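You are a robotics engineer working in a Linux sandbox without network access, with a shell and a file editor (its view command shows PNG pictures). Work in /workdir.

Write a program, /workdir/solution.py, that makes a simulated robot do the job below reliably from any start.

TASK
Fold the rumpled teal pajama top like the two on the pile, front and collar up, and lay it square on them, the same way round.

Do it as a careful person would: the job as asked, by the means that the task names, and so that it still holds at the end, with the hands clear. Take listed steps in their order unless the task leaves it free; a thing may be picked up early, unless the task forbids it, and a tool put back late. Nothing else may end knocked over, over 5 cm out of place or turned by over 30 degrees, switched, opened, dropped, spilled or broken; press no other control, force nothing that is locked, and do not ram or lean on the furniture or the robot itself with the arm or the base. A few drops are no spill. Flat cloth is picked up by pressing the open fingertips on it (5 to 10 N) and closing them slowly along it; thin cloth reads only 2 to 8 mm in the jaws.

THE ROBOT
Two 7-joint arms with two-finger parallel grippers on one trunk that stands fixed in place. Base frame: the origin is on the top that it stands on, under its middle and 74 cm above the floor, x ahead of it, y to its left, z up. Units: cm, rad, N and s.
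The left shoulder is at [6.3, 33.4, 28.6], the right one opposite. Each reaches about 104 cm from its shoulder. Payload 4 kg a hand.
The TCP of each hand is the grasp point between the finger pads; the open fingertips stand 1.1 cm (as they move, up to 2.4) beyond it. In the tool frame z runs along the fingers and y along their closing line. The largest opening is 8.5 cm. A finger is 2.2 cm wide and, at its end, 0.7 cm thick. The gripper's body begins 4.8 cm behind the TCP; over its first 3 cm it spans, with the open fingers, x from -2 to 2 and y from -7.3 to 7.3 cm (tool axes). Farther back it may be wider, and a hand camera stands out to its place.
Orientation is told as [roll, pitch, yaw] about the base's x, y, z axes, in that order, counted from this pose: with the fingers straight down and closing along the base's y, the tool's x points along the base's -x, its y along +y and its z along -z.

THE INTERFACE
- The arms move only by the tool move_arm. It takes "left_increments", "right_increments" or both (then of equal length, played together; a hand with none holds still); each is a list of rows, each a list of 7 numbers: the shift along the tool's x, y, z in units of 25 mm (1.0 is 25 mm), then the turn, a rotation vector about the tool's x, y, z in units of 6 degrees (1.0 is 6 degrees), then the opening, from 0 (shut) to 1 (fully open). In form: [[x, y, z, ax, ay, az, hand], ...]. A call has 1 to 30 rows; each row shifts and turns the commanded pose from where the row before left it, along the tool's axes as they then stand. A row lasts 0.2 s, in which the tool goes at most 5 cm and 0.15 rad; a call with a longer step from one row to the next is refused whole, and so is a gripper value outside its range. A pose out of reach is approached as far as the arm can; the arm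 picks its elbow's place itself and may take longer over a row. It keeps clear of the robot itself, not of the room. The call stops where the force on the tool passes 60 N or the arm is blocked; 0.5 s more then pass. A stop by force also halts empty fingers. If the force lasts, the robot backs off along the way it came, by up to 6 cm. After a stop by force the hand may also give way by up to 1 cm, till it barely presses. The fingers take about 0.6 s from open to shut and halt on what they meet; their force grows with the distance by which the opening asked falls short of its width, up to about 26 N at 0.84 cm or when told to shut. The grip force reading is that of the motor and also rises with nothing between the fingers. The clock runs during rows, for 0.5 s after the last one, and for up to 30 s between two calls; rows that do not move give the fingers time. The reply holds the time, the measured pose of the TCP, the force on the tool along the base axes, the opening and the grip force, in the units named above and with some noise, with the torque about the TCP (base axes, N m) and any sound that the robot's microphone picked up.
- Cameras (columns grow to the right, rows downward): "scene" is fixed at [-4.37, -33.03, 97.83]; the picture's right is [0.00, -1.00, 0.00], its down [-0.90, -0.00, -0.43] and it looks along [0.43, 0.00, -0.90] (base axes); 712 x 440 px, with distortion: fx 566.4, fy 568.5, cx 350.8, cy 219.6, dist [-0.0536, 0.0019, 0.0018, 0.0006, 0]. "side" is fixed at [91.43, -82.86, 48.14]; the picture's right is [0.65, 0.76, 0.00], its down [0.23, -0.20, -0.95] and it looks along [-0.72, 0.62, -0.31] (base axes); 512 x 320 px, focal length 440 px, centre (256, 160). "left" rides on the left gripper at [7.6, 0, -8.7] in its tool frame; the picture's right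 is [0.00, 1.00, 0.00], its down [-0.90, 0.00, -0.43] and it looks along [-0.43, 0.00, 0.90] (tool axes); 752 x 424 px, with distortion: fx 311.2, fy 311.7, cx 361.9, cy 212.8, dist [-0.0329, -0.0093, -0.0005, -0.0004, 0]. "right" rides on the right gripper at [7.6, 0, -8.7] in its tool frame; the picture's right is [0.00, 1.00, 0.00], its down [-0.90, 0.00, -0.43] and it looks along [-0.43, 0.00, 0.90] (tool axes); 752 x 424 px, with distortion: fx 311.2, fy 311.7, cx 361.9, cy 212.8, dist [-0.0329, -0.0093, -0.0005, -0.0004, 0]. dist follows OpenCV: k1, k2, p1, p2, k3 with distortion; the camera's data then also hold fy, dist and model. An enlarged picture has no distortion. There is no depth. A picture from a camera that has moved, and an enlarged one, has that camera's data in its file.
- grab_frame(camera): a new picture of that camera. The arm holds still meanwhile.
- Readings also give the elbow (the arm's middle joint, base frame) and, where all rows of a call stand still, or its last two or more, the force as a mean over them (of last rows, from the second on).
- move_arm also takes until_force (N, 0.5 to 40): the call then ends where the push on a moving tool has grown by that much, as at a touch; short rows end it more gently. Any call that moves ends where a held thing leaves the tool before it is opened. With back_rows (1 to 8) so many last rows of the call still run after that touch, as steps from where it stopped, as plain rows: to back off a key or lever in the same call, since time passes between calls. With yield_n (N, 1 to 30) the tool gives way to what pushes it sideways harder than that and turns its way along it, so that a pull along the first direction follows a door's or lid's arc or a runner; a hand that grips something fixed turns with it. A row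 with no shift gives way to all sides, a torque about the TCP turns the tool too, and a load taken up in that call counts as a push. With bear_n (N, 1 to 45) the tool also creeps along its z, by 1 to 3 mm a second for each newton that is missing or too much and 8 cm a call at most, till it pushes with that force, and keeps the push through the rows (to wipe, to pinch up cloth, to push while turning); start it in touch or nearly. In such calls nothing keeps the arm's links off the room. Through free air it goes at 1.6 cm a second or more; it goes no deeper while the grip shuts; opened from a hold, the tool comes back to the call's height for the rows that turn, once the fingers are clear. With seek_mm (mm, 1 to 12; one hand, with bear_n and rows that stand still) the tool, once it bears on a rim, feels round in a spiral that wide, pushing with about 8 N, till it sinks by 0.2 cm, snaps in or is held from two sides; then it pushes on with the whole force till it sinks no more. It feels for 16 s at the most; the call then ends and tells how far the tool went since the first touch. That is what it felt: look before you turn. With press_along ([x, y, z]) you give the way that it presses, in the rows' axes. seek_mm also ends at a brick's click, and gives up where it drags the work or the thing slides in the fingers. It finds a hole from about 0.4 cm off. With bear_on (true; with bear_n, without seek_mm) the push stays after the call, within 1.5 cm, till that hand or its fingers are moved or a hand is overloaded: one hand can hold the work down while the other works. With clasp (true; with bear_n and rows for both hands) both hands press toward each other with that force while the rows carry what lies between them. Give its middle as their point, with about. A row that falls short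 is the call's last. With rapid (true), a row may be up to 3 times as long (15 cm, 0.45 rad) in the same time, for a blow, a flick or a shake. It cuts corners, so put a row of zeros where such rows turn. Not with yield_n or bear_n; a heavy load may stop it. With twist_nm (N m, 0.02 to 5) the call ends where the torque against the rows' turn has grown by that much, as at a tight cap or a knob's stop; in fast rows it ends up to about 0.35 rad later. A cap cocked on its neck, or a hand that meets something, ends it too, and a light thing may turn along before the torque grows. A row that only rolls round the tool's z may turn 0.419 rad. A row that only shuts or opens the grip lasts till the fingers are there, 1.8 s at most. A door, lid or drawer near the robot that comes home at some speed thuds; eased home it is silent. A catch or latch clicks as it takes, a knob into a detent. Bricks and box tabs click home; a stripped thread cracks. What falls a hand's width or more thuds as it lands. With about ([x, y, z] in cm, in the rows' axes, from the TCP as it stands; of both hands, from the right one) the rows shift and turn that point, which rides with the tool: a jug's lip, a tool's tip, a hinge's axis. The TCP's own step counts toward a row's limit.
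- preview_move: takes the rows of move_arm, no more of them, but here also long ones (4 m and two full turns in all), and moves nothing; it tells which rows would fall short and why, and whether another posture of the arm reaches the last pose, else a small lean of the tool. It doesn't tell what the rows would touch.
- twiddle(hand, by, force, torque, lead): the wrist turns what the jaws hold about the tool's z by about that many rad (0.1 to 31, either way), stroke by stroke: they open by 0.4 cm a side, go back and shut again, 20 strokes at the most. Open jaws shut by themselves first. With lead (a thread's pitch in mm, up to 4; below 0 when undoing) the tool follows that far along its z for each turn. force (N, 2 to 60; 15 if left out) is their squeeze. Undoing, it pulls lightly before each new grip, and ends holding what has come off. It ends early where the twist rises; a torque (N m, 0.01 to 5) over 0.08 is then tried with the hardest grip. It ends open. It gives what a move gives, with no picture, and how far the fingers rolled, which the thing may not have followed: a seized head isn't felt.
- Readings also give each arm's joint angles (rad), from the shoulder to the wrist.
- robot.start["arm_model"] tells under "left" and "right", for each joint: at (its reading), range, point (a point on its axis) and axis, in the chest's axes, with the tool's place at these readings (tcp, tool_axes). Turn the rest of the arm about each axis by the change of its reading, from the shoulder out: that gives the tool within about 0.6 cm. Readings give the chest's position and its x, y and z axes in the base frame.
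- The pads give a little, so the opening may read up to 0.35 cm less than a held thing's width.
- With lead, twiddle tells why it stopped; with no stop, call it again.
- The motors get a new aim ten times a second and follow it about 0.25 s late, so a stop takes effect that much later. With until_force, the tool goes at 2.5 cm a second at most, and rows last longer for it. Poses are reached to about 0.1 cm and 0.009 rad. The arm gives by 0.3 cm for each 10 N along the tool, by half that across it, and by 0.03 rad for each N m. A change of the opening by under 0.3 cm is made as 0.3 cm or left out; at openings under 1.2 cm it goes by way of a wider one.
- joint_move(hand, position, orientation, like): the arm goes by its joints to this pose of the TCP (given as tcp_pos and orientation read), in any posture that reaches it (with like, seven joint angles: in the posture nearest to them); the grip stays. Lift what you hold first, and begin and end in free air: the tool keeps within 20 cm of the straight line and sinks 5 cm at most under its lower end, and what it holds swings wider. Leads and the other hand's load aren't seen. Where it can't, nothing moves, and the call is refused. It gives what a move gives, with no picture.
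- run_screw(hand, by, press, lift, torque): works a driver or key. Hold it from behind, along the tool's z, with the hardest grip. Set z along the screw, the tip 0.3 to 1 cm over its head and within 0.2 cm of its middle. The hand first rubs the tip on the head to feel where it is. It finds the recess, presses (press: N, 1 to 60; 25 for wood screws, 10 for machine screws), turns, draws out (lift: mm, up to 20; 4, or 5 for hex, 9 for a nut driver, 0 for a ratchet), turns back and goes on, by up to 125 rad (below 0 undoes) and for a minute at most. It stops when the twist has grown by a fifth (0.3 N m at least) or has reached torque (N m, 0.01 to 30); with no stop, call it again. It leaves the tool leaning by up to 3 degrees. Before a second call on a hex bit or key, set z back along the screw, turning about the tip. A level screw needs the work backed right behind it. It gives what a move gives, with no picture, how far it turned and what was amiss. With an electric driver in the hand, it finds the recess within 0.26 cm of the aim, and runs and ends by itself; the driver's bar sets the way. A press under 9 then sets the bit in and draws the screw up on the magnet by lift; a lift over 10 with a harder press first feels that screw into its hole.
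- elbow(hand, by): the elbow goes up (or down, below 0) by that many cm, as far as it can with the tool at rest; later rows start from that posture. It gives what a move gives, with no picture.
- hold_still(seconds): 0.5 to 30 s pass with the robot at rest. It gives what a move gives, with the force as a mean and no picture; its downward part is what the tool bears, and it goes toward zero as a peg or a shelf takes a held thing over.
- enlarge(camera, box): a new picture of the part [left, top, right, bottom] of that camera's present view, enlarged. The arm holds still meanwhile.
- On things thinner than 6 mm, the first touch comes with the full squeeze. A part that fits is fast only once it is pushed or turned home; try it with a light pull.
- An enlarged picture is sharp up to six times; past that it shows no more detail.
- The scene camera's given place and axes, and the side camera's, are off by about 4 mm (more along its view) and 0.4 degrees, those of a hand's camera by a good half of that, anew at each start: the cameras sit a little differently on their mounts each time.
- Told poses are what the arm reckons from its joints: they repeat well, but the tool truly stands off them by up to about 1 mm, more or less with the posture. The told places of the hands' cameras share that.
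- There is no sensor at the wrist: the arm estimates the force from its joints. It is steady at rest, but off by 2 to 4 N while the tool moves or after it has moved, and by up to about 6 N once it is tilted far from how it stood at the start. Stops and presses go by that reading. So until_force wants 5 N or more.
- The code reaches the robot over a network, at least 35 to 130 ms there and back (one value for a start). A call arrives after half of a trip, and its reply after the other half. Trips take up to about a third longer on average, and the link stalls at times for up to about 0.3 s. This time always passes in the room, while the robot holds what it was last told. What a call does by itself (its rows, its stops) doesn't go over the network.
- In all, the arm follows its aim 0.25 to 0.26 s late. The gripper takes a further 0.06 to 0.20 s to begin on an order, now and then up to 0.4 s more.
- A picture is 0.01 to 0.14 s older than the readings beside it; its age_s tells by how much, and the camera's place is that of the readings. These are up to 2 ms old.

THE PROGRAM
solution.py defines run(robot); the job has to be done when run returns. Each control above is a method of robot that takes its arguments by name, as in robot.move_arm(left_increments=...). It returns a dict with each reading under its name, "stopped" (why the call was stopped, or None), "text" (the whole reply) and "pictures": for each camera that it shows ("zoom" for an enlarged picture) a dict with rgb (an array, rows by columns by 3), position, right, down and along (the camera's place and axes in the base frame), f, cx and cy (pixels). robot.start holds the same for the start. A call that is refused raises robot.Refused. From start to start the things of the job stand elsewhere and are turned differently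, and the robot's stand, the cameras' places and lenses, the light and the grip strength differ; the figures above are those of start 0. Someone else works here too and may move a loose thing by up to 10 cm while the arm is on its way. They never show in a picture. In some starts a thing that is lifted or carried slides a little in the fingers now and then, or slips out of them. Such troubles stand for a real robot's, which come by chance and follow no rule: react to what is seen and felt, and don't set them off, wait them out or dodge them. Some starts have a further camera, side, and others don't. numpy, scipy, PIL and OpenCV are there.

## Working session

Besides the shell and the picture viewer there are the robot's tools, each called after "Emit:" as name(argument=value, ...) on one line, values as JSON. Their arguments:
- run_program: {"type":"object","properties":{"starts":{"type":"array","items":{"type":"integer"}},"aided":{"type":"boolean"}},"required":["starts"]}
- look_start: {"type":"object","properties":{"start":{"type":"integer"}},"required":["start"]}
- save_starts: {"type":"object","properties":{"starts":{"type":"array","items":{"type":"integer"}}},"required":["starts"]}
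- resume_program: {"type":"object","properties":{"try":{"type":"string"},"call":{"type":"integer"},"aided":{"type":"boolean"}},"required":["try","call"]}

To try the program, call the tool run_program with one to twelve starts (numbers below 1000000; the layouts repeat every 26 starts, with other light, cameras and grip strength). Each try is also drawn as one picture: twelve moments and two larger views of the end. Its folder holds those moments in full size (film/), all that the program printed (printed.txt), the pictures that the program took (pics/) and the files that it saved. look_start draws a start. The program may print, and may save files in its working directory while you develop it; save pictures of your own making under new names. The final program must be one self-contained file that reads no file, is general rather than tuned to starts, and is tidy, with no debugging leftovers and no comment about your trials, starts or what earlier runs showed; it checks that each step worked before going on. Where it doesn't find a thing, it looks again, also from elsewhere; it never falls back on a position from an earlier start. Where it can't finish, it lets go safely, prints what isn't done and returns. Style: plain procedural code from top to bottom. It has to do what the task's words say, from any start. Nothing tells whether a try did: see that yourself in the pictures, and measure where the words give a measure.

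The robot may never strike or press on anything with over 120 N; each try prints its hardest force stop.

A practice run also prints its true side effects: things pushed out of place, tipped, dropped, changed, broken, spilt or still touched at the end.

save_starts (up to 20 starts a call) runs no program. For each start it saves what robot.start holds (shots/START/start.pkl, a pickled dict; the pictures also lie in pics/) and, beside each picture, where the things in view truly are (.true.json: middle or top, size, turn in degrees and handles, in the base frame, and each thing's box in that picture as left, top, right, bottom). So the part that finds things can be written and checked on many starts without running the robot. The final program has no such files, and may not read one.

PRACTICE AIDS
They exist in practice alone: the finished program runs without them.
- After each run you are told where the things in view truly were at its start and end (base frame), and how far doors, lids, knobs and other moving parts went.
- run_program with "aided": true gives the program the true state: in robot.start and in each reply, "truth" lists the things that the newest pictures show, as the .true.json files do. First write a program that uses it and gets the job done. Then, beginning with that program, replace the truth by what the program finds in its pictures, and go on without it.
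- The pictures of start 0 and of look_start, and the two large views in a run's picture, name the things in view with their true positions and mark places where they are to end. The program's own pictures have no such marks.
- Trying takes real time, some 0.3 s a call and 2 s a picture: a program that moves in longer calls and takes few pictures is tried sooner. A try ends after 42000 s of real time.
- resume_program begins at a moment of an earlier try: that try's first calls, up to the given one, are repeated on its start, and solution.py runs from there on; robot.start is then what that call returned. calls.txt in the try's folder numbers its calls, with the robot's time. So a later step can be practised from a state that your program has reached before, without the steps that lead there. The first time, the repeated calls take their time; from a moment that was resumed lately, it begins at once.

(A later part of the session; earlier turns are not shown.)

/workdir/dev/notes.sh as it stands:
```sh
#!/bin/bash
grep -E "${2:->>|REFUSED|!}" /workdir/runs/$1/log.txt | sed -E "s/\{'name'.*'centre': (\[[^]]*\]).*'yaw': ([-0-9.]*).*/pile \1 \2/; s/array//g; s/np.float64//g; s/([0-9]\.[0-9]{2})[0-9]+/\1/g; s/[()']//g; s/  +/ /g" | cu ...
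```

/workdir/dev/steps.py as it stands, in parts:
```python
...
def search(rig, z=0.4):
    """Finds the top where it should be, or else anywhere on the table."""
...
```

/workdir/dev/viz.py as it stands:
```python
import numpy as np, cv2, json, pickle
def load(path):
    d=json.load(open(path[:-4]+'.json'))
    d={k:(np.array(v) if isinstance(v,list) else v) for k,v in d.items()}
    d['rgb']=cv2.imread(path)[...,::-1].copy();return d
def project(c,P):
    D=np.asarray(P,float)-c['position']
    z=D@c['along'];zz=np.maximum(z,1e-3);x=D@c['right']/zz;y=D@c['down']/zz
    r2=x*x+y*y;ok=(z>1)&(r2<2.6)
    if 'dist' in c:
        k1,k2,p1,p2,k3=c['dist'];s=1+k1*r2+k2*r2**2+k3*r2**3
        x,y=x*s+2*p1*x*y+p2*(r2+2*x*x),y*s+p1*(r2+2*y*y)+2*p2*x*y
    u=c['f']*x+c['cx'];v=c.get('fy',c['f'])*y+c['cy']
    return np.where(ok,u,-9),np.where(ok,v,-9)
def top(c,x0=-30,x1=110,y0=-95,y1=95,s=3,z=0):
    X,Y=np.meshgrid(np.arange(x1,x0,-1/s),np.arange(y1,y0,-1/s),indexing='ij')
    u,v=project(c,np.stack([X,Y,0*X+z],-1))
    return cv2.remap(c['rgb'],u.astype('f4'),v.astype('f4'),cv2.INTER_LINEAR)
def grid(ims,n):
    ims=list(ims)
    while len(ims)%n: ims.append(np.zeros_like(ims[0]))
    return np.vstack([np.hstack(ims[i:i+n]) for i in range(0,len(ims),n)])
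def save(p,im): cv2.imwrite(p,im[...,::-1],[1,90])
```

```bash
cd /workdir/dev; python3 seq.py 9 200 34 023_59:STATE 023_69:STATE 023_75:STATE; cat > acts.py <<'E'
import sys,glob,re
for g in sys.argv[1:]:
  for d in sorted(glob.glob(f'/workdir/runs/{g}_start*')):
    o=[]
    for l in open(d+'/log.txt'):
        if l.startswith('>> STATE'): o.append(' '+('H' if 'hem [' in l else '')+str(int(float(re.search(r'area ([\d.]+)',l)[1])//100))+('u' if 'print True' in l else ''))
        elif l.startswith('>> lay'): o.append({'43':'h','41':'e','53':'c'}.get(re.search(r'(\d+) turn',l)[1],'l'))
        elif l.startswith('>> MISS'): o.append('M')
        elif l.startswith('>> FAILED'): o.append('F')
        elif l.startswith('>> CUT'): o.append('X')
        elif l.startswith(('>> side','>> cross','>> tow','>> nudge')): o.append(' '+l.split()[1])
    print(d.split('start')[1]+':'+''.join(o))
E
python3 acts.py 023; python3 pst.py 023 | head -6
```

```text
52: 3c 4c 5e 9e H10h H13 side side cross tow tow
54: 3c 4c 5eF 5eX 4c 5eX 5c 6eX 3cF 3cF 3c 6eX 3c 5
55: 3c 5c 6e H11uh H13 side side cross tow tow
57: 3cX 3c 4c 5eX 4c 4eX 4c 5e 9eX 4c 5eX 4c 5eX 4
58: 3c 3c 3c 5e 9e H10h H13 side side cross towX tow
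59: 3c 5e H7uh H9h 8e H10h H14uhX H13h H14e H11h H13uhX H13 side 10e 8e 6
64: 3c 5e 7e H7uhMF 7c 5e H10h H14 side side cross tow tow
68: 3c 4c 3c 5e 9e H10h H13 side side cross tow tow
69: 3c 6e 8e 10e 8c 6e 9e H10h H13uh H13h H13 side side cross 5c 4c 7e 9
71: 3cX 5e 7c 5cX 5e H6ueMF H6ue 5c 5e 8e 8eX 4cMF 4eMF 4
75: 3c H6uh 7e 9e 7e H7hMF 6c 5e H7uh H13h H13 side side crossMF cross tow tow 5c 6e 7e 4
76: 3c 5c 5eX 3c 4c 7e 7c H6ue 5cX 5c 5c 5eX 4cMF 4
corner [(0, 0, 39), (5, 0, 3), (14, 0, 1), (28, 0, 2)]
cross [(0, 0, 2), (5, 1, 12), (14, 0, 1), (28, 0, 1)]
ends [(0, 0, 55), (5, 0, 13), (14, 0, 17), (28, 0, 10)]
hem [(0, 2, 34), (5, 0, 4), (14, 0, 2), (28, 0, 0)]
side [(0, 0, 26), (5, 0, 3), (14, 0, 1), (28, 0, 0)]
tow [(0, 0, 11), (5, 0, 0), (14, 0, 1), (28, 0, 0)]
```

View /tmp/a.jpg

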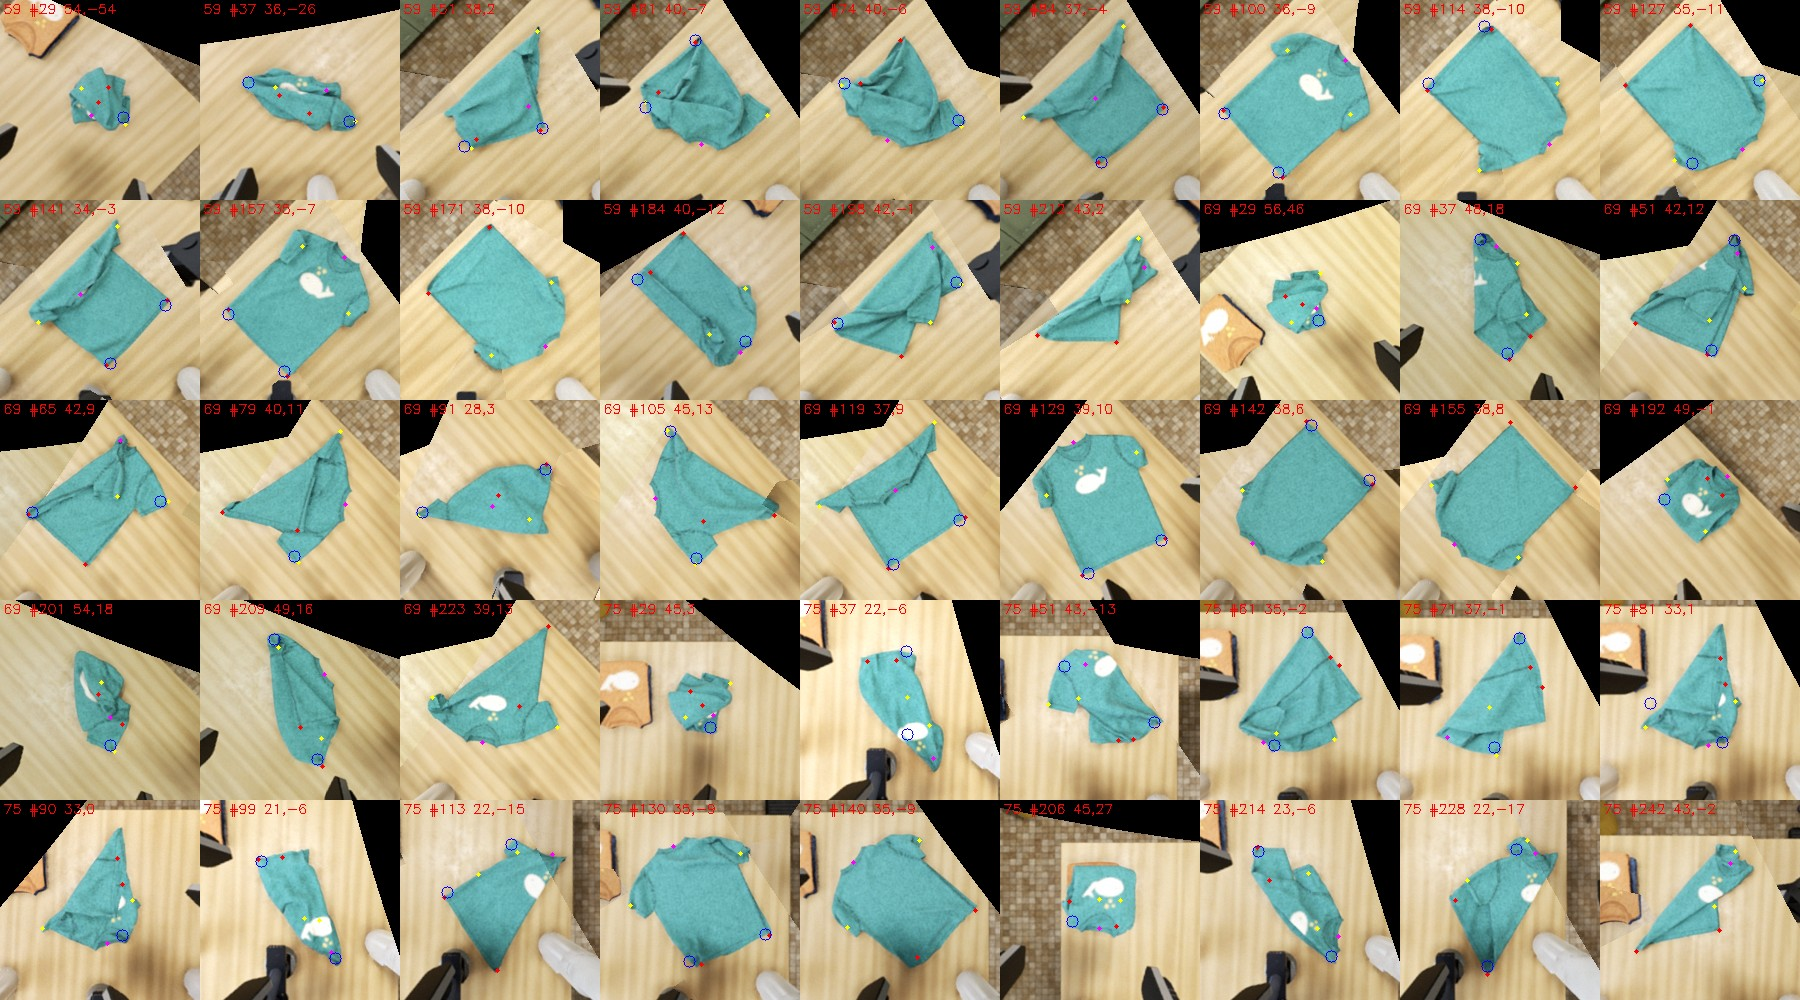

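```bash
cd /workdir/dev; cat > cut.py <<'E'
import sys,glob,re
for g in sys.argv[1:]:
  for d in sorted(glob.glob('/workdir/runs/'+g.replace('_','_start'))):
    L=open(d+'/log.txt').read().split('\n');last=0
    for i,l in enumerate(L):
        if l.startswith(('>> lay','>> side','>> cross','>> tow')): last=i
        if l.startswith(('>> CUT','>> FAILED')):
            c=lambda s:re.sub(r' +',' ',re.sub(r"array|np.float64|[()'{},]",'',re.sub(r'(\d)\.\d*',r'\1',s)))
            why=[re.sub(r'.*\(1 is at the shoulder\)|hand out of reach, approached as far as the arm can|; the commanded.*|#.*real \d+s|     !','',x) if 'joint' not in x else re.sub(r'hand out of reach, approached as far as the arm can|\(1 is at the shoulder\)|     !','',x) for x in L[last:i] if '     !' in x or 'stopped' in x or 'REFUSED' in x]
            print(d.split('start')[1],c(L[last][3:])[:85],'|',l[3:9],len(why),re.sub(r'row [\d, ]+ \(','(',why[-1])[:95] if why else '')
E
python3 cut.py '023_*'; ./notes.sh 023_start59 'STATE.*area 1[34]|FOLDED|side'; ./notes.sh 023_start69 'STATE.*area 1[34]|FOLDED|STACK'; ./notes.sh 023_start75 'STATE.*area 1[34]|FOLDED|STACK'
```

```text
54 lay left: [ 8 17] right: [ 27 -19] [ 16 23 -87 ] [22 -22] 41 turn [64 58] | FAILED 2  right : (row 1: the arm would meet the other arm; short by 1.5 cm and 0.0 rad)
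54 lay left: [ 8 17] right: [ 27 -19] [ 16 23 -87 ] [22 -22] 41 turn [64 64] | CUT SH 1  left : (row 3: the arm would meet the robot's body; short by 0.8 cm and 0.07 rad)
54 lay right: [19 -7] left: [19 30] [ 9 -3 -45] [-20 20] 41 turn [-41 -98] | CUT SH 1  right : (row 9: the arm would meet the robot's body; short by 1.9 cm and 0.122 rad)
54 lay right: [ 9 -14] left: [33 22] [ 16 23 -87 ] [22 -22] 41 turn [121 107] | CUT SH 7  stops so far: 1
54 lay left: [-4 -4] [ 23 29 -100 ] [0] 53 turn [-70] | FAILED 5  stops so far: 1
54 lay left: [-4 -4] [ 23 29 -100 ] [0] 53 turn [-69] | FAILED 5  stops so far: 1
54 lay right: [ 9 -17] left: [25 16] [ 20 20 -95] [-20 20] 41 turn [-97 -89] | CUT SH 7  stops so far: 1
57 lay right: [ 31 -37] [ 13 14 -57 ] [0] 53 turn [73] | CUT SH 2  stopped in (right hand): the held thing left the tool
57 lay right: [ 3 -15] left: [38 8] [ 37 -36 124] [22 -22] 41 turn [ 8 25] | CUT SH 2  right : (row 1: the arm would meet the robot's body; short by 3.9 cm and 0.105 rad)
57 lay right: [ 23 -34] left: [28 1] [ 37 -36 124] [19 -19] 41 turn [-43 -41] | CUT SH 2  right : (row 1: the arm would meet the robot's body; short by 1.9 cm and 0.122 rad)
57 lay left: [ 7 19] right: [ 34 -14 ] [ 37 -36 124] [22 -22] 41 turn [-100 -89] | CUT SH 7  stops so far: 1
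57 lay right: [ 3 -17] left: [32 16 ] [ 37 -36 124] [22 -22] 41 turn [ -8 -25] | CUT SH 8  stops so far: 2
57 lay right: [ 21 -33 ] left: [31 6] [ 37 -36 124] [21 -21] 41 turn [-25 -29] | CUT SH 8  stops so far: 2
58 tow 6 right 180 [ 37 -37 475 37 -37 504 12 -20 504 12 -20 531 -12 -16 531 -12 -16 450 | CUT SH 1  right : (row 6: the arm would meet the robot's body; short by 1.7 cm and 0.0 rad)
59 lay left: [31 16] right: [11 -1] [ 49 2 -137 ] [13 -13] 43 turn [90 90] | CUT SH 1  right : (row 14: joint 1 at its end ; short by 1.4 cm and 0.0 rad)
59 lay left: [30 17] right: [10 -1] [ 49 2 -137 ] [13 -13] 43 turn [88 88] | CUT SH 1  right : (row 14: joint 1 at its end ; short by 1.4 cm and 0.0 rad)
64 lay left: [34 20] right: [24 -6] [ 43 -23 125] [13 -13] 43 turn [-50 -50] | FAILED 0 
71 lay left: [ 31 -24] [ 7 -18 61] [0] 53 turn [-6] | CUT SH 1  left : (row 21: the arm would meet the other arm; short by 1.5 cm and 0.0 rad)
71 lay left: [26 -8] [ 7 -18 61] [0] 53 turn [-49] | CUT SH 1  left : (row 16: the arm would meet the other arm; short by 1.7 cm and 0.0 rad)
71 lay right: [40 23] left: [38 26 ] [ 19 -19 84] [-2 2] 41 turn [-0 92] | FAILED 1 REFUSED joint_move it found no way there; nothing moved
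71 lay left: [ 0 -11] right: [ 33 -32 ] [ 19 23 -84] [20 -20] 41 turn [19 43 ] | CUT SH 2  left : (row 1: the arm would meet the robot's body; short by 4.0 cm and 0.052 rad)
71 lay left: [ 7 -3] [ 7 -18 61] [0] 53 turn [30] | FAILED 1  left : (row 4: the arm would meet the robot's body; short by 0.9 cm and 0.0 rad)
71 lay right: [ 7 -4] left: [44 6] [ 12 -26 40 ] [-20 20] 41 turn [ 93 103] | FAILED 1  right : (row 4: the arm would meet the robot's body; short by 1.8 cm and 0.0 rad)
75 lay left: [31 17] right: [18 -6] [ 22 -22 45] [-13 13] 43 turn [59 59] | FAILED 0 
75 cross 4 | FAILED 0 
76 lay right: [ 25 -33] left: [31 9] [ 18 -27 83 ] [-22 22] 41 turn [106 84] | CUT SH 1  left : (row 4: the arm would meet the robot's body; short by 3.6 cm and 0.07 rad)
76 lay left: [27 5] [ 26 -33 85] [0] 53 turn [39] | CUT SH 2  stopped in (left hand): the held thing left the tool
76 lay right: [ 29 -36] left: [24 6] [ 18 -27 83 ] [-22 22] 41 turn [48 86] | CUT SH 1  left : (row 2: the arm would meet the robot's body; short by 3.6 cm and 0.07 rad)
76 lay left: [0 5] [ 19 -33 77 ] [0] 53 turn [-85] | FAILED 3  left : (row 5: the arm would meet the robot's body; short by 2.2 cm and 0.0 rad)
>> STATE mid [35.91 -8.52] 0.5 area 1426.33 hem [ 21.31 7.52 -47.96] misfit 0.22 1.44 reach -20.91 19.09 print True work 1.18
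>> STATE mid [ 37.85 -10.06] 0.5 area 1376.33 hem [ 53.45 4.97 226.06] misfit 0.26 1.62 reach -18.66 23.11 print False work 1.74
>> STATE mid [ 34.87 -10.69] 0.5 area 1418.33 hem [ 50.91 4.17 222.63] misfit 0.19 1.76 reach -21.97 19.76 print False work 1.13
>> STATE mid [35.08 -7.14] 0.5 area 1384.78 hem [ 20.2 8.23 -45.63] misfit 0.28 1.23 reach -18.49 18.54 print True work 1.44
>> STATE mid [38.14 -9.98] 0.5 area 1383.22 hem [ 53.47 5.18 225.63] misfit 0.19 1.44 reach -18.79 19.17 print False work 1.75
>> side 1 13.3 2.2 16.9 29.5 -0.0
>> FOLDED mid [ 40.98 -12.73] 0.6 [1] [ 53.58 4.37 222.9 ] [-1.94 -1.92 -1.54 -1.22 -0.9 ] [ 0.14 0.04 -0.25]
>> STATE mid [39.41 10.17] 0.5 area 1397.33 hem [19.79 1.66 23.97] misfit 0.15 0.66 reach -19.34 20.53 print True work 1.73
>> STATE mid [38.34 6.11] 0.5 area 1335.78 hem [ 54.02 -7.9 136.36] misfit 0.13 0.90 reach -21.51 16.94 print False work 2.05
>> STATE mid [37.88 8.41] 0.5 area 1386.89 hem [ 52.96 -6.65 135.13] misfit 0.17 0.76 reach -19.48 21.07 print False work 1.91
>> FOLDED mid [35.96 6.48] 0.6 [1] [ 53.01 -6.5 135.05] [1.8 1.21 0.98 0.73 0.52] [-0.15 -0.12 0.13]
>> FOLDED mid [38.36 9.1 ] 0.6 [1, -1] [ 53.3 -5.94 134.85] [ 0.96 0.5 0.29 0.13 -0.09] [ 0.51 0.44 0.26 0.22 -0.24]
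>> STACK mid [49.41 -0.83] 1.2 [ 49.46 -1.57 313.39] [20.9 23.32] out 2.76 on pile [-52.52 49.43] 86.51 pile [45.0, 70.1, 3.1] 136.0
>> STATE mid [35.39 -9.49] 0.5 area 1317.33 hem [ 17.47 -18.93 25.92] misfit 0.54 1.68 reach -23.42 21.3 print False work 3.46
>> STATE mid [35.24 -8.58] 0.5 area 1335.0 hem [ 21.6 -24.32 48.19] misfit 0.33 0.38 reach -20.02 20.1 print False work 2.15
>> FOLDED mid [33. -6.74] 0.6 [1] [ 21.46 -24.94 48.67] [ 0.64 0.32 0.28 0.19 -0.15] [ 0.2 0.07 -0.4 ]
>> FOLDED mid [35.87 -9.57] 0.6 [1, -1] [ 21.75 -25.45 48.68] [ 0.16 -0.18 -0.24 -0.31 -0.21] [-0.23 0.11 -0.05 -0.56 -1.37]
>> FOLDED mid [35.56 -9.35] 0.6 [1, -1] [ 21.47 -24.77 47.69] [ 0.02 -0.04 0.06 -0.14 -0.08] [-0.25 0.2 0.27 -0.25 -0.96]
>> STACK mid [ 29.35 -16.73] 1.2 [ 29. -17.14 227.73] [19.48 21.93] out 0.9 on pile [-45.19 17.92] 46.84 pile [46.4, 27.7, 3.1] 91.0
>> STACK mid [47.47 2.86] 1.2 [ 46.97 2.77 184.65] [19.73 21.51] out 0.99 on pile [-25.57 -0.23] 3.62 pile [46.4, 27.7, 3.1] 91.0
>> STACK mid [45.38 26.61] 5.4 [ 45.04 26.5 175.54] [20.22 21.04] out 1.99 on pile [-1.8 1.27] -5.49 pile [46.3, 28.3, 3.1] 91.0
```

```bash
cd /workdir/dev; python3 seq.py 10 180 32 023_52:STATE 023_55:STATE 023_58:STATE 023_68:STATE 023_64:STATE 023_76:STATE 023_71:STATE
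```

```text
(no output)
```

View /tmp/a.jpg

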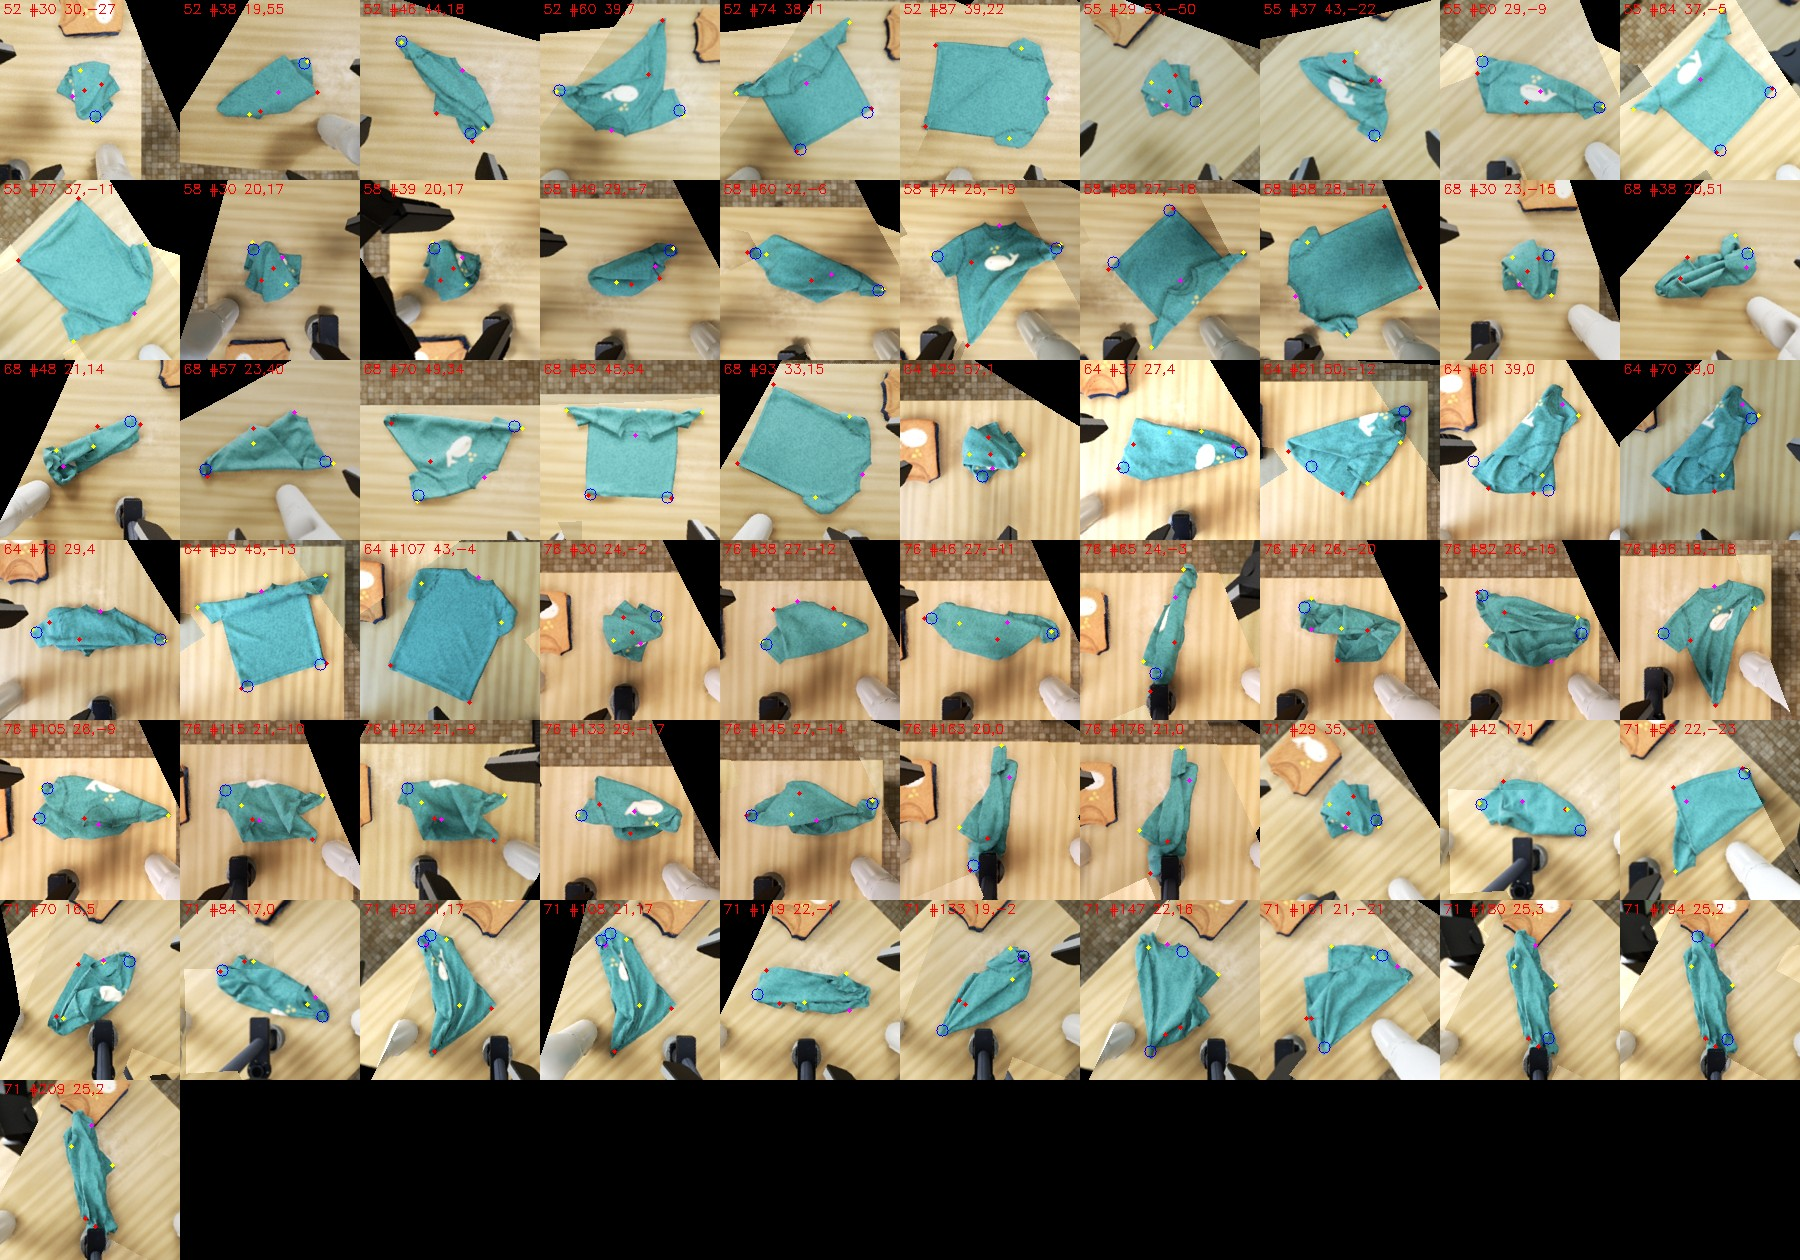

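```bash
cd /workdir/dev; python3 seq.py 7 250 28 '023_52:FOLDED|STACK' '023_55:FOLDED|STACK' '023_58:FOLDED|STACK' '023_68:FOLDED|STACK' '023_64:FOLDED|STACK' '023_69:FOLDED|STACK' '023_75:FOLDED|STACK' '023_59:FOLDED'; for s in 52 55 58 68 64; do ./notes.sh 023_start$s 'STACK|tow' | sed -E 's/mid \[[^]]*\]//; s/(tow [^[]*).*/\1/' | tr '\n' ' ' ; echo; done
```

```text
>> STACK  1.2 [ 40.96 40.61 438.58] [19.43 24.47] out 0.32 on pile [-15.21 67.19] -12.83 pile [57.7, -26.4, 3.1] 1.0 >> tow 1.87 right 180  >> STACK  1.2 [ 57.86 2.87 450.71] [18.88 23.96] out 0.67 on pile [ 0.8 29.02] -0.88 pile [57.7, -26.4, 3.1] 1.0 >> tow 1.33 right 180  >> STACK  5.4 [ 57.64 -26.75 448.33] [18.31 24.37] out 0.28 on pile [-0.24 -0.58] -3.26 pile [57.7, -26.5, 3.1] 1.0 
>> STACK  1.2 [ 47.74 0.92 406.74] [19.42 24.11] out 0.4 on pile [ 3.45 47.62] -90.4 pile [80.7, -34.4, 3.1] 46.0 >> tow 1.64 right 180  >> STACK  1.2 [ 58.56 -13.56 496.16] [19.16 23.67] out 0.98 on pile [-0.05 29.87] -0.52 pile [80.7, -34.4, 3.1] 46.0 >> tow 0.65 right 180  >> STACK  5.4 [ 81.39 -34.05 490.96] [18.94 23.97] out 0.49 on pile [ 0.7 -0.8] -5.72 pile [80.7, -34.4, 3.1] 46.0 
>> STACK  1.2 [ 34.39 -32.03 295.8 ] [20.89 24.77] out 1.1 on pile [-46.74 53.32] 25.36 pile [-12.7, 21.4, 3.1] -179.0 >> tow 6.01 right 180  >> STACK  1.2 [-14.29 -8.55 261.52] [20.68 23.37] out 0.7 on pile [ 1.8 29.46] -9.0 pile [-12.7, 21.4, 3.1] -179.0 >> tow 6.05 left 180  >> STACK  5.4 [-13.16 21.97 271.48] [19.52 23.6 ] out 0.33 on pile [ 0.39 -1.05] 0.96 pile [-12.7, 21.4, 3.1] -179.0 
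>> STACK  1.2 [ 39.3 30.23 423.48] [18.06 23.99] out 0.39 on pile [-12.11 51.47] -27.7 pile [52.7, -21.4, 3.1] 1.0 >> tow 1.84 right 180  >> STACK  1.2 [ 53.02 7.85 449.63] [17.48 23.62] out 0.43 on pile [ 1.04 28.83] -1.34 pile [52.7, -21.4, 3.1] 1.0 >> tow 1.55 right 180  >> STACK  5.4 [ 52.17 -22.25 448.73] [17.29 23.5 ] out 0.72 on pile [-0.32 -1.25] -2.24 pile [52.7, -21.4, 3.1] 1.0 
>> STACK  1.2 [ 28.97 2.2 158.7 ] [18.81 23.49] out 0.5 on pile [-24.79 28.33] -23.31 pile [56.4, 27.7, 3.1] 91.0 >> tow 2.48 right -90  >> STACK  1.2 [ 29.34 26.56 181.58] [18.84 23.65] out 0.28 on pile [-0.36 27.15] -0.77 pile [56.4, 27.7, 3.1] 91.0 >> tow 0.78 left 180  >> STACK  5.4 [ 56.7 28.48 179.95] [17.7 23.67] out 0.67 on pile [ 0.43 -0.26] -2.39 pile [56.4, 27.7, 3.1] 91.0 
```

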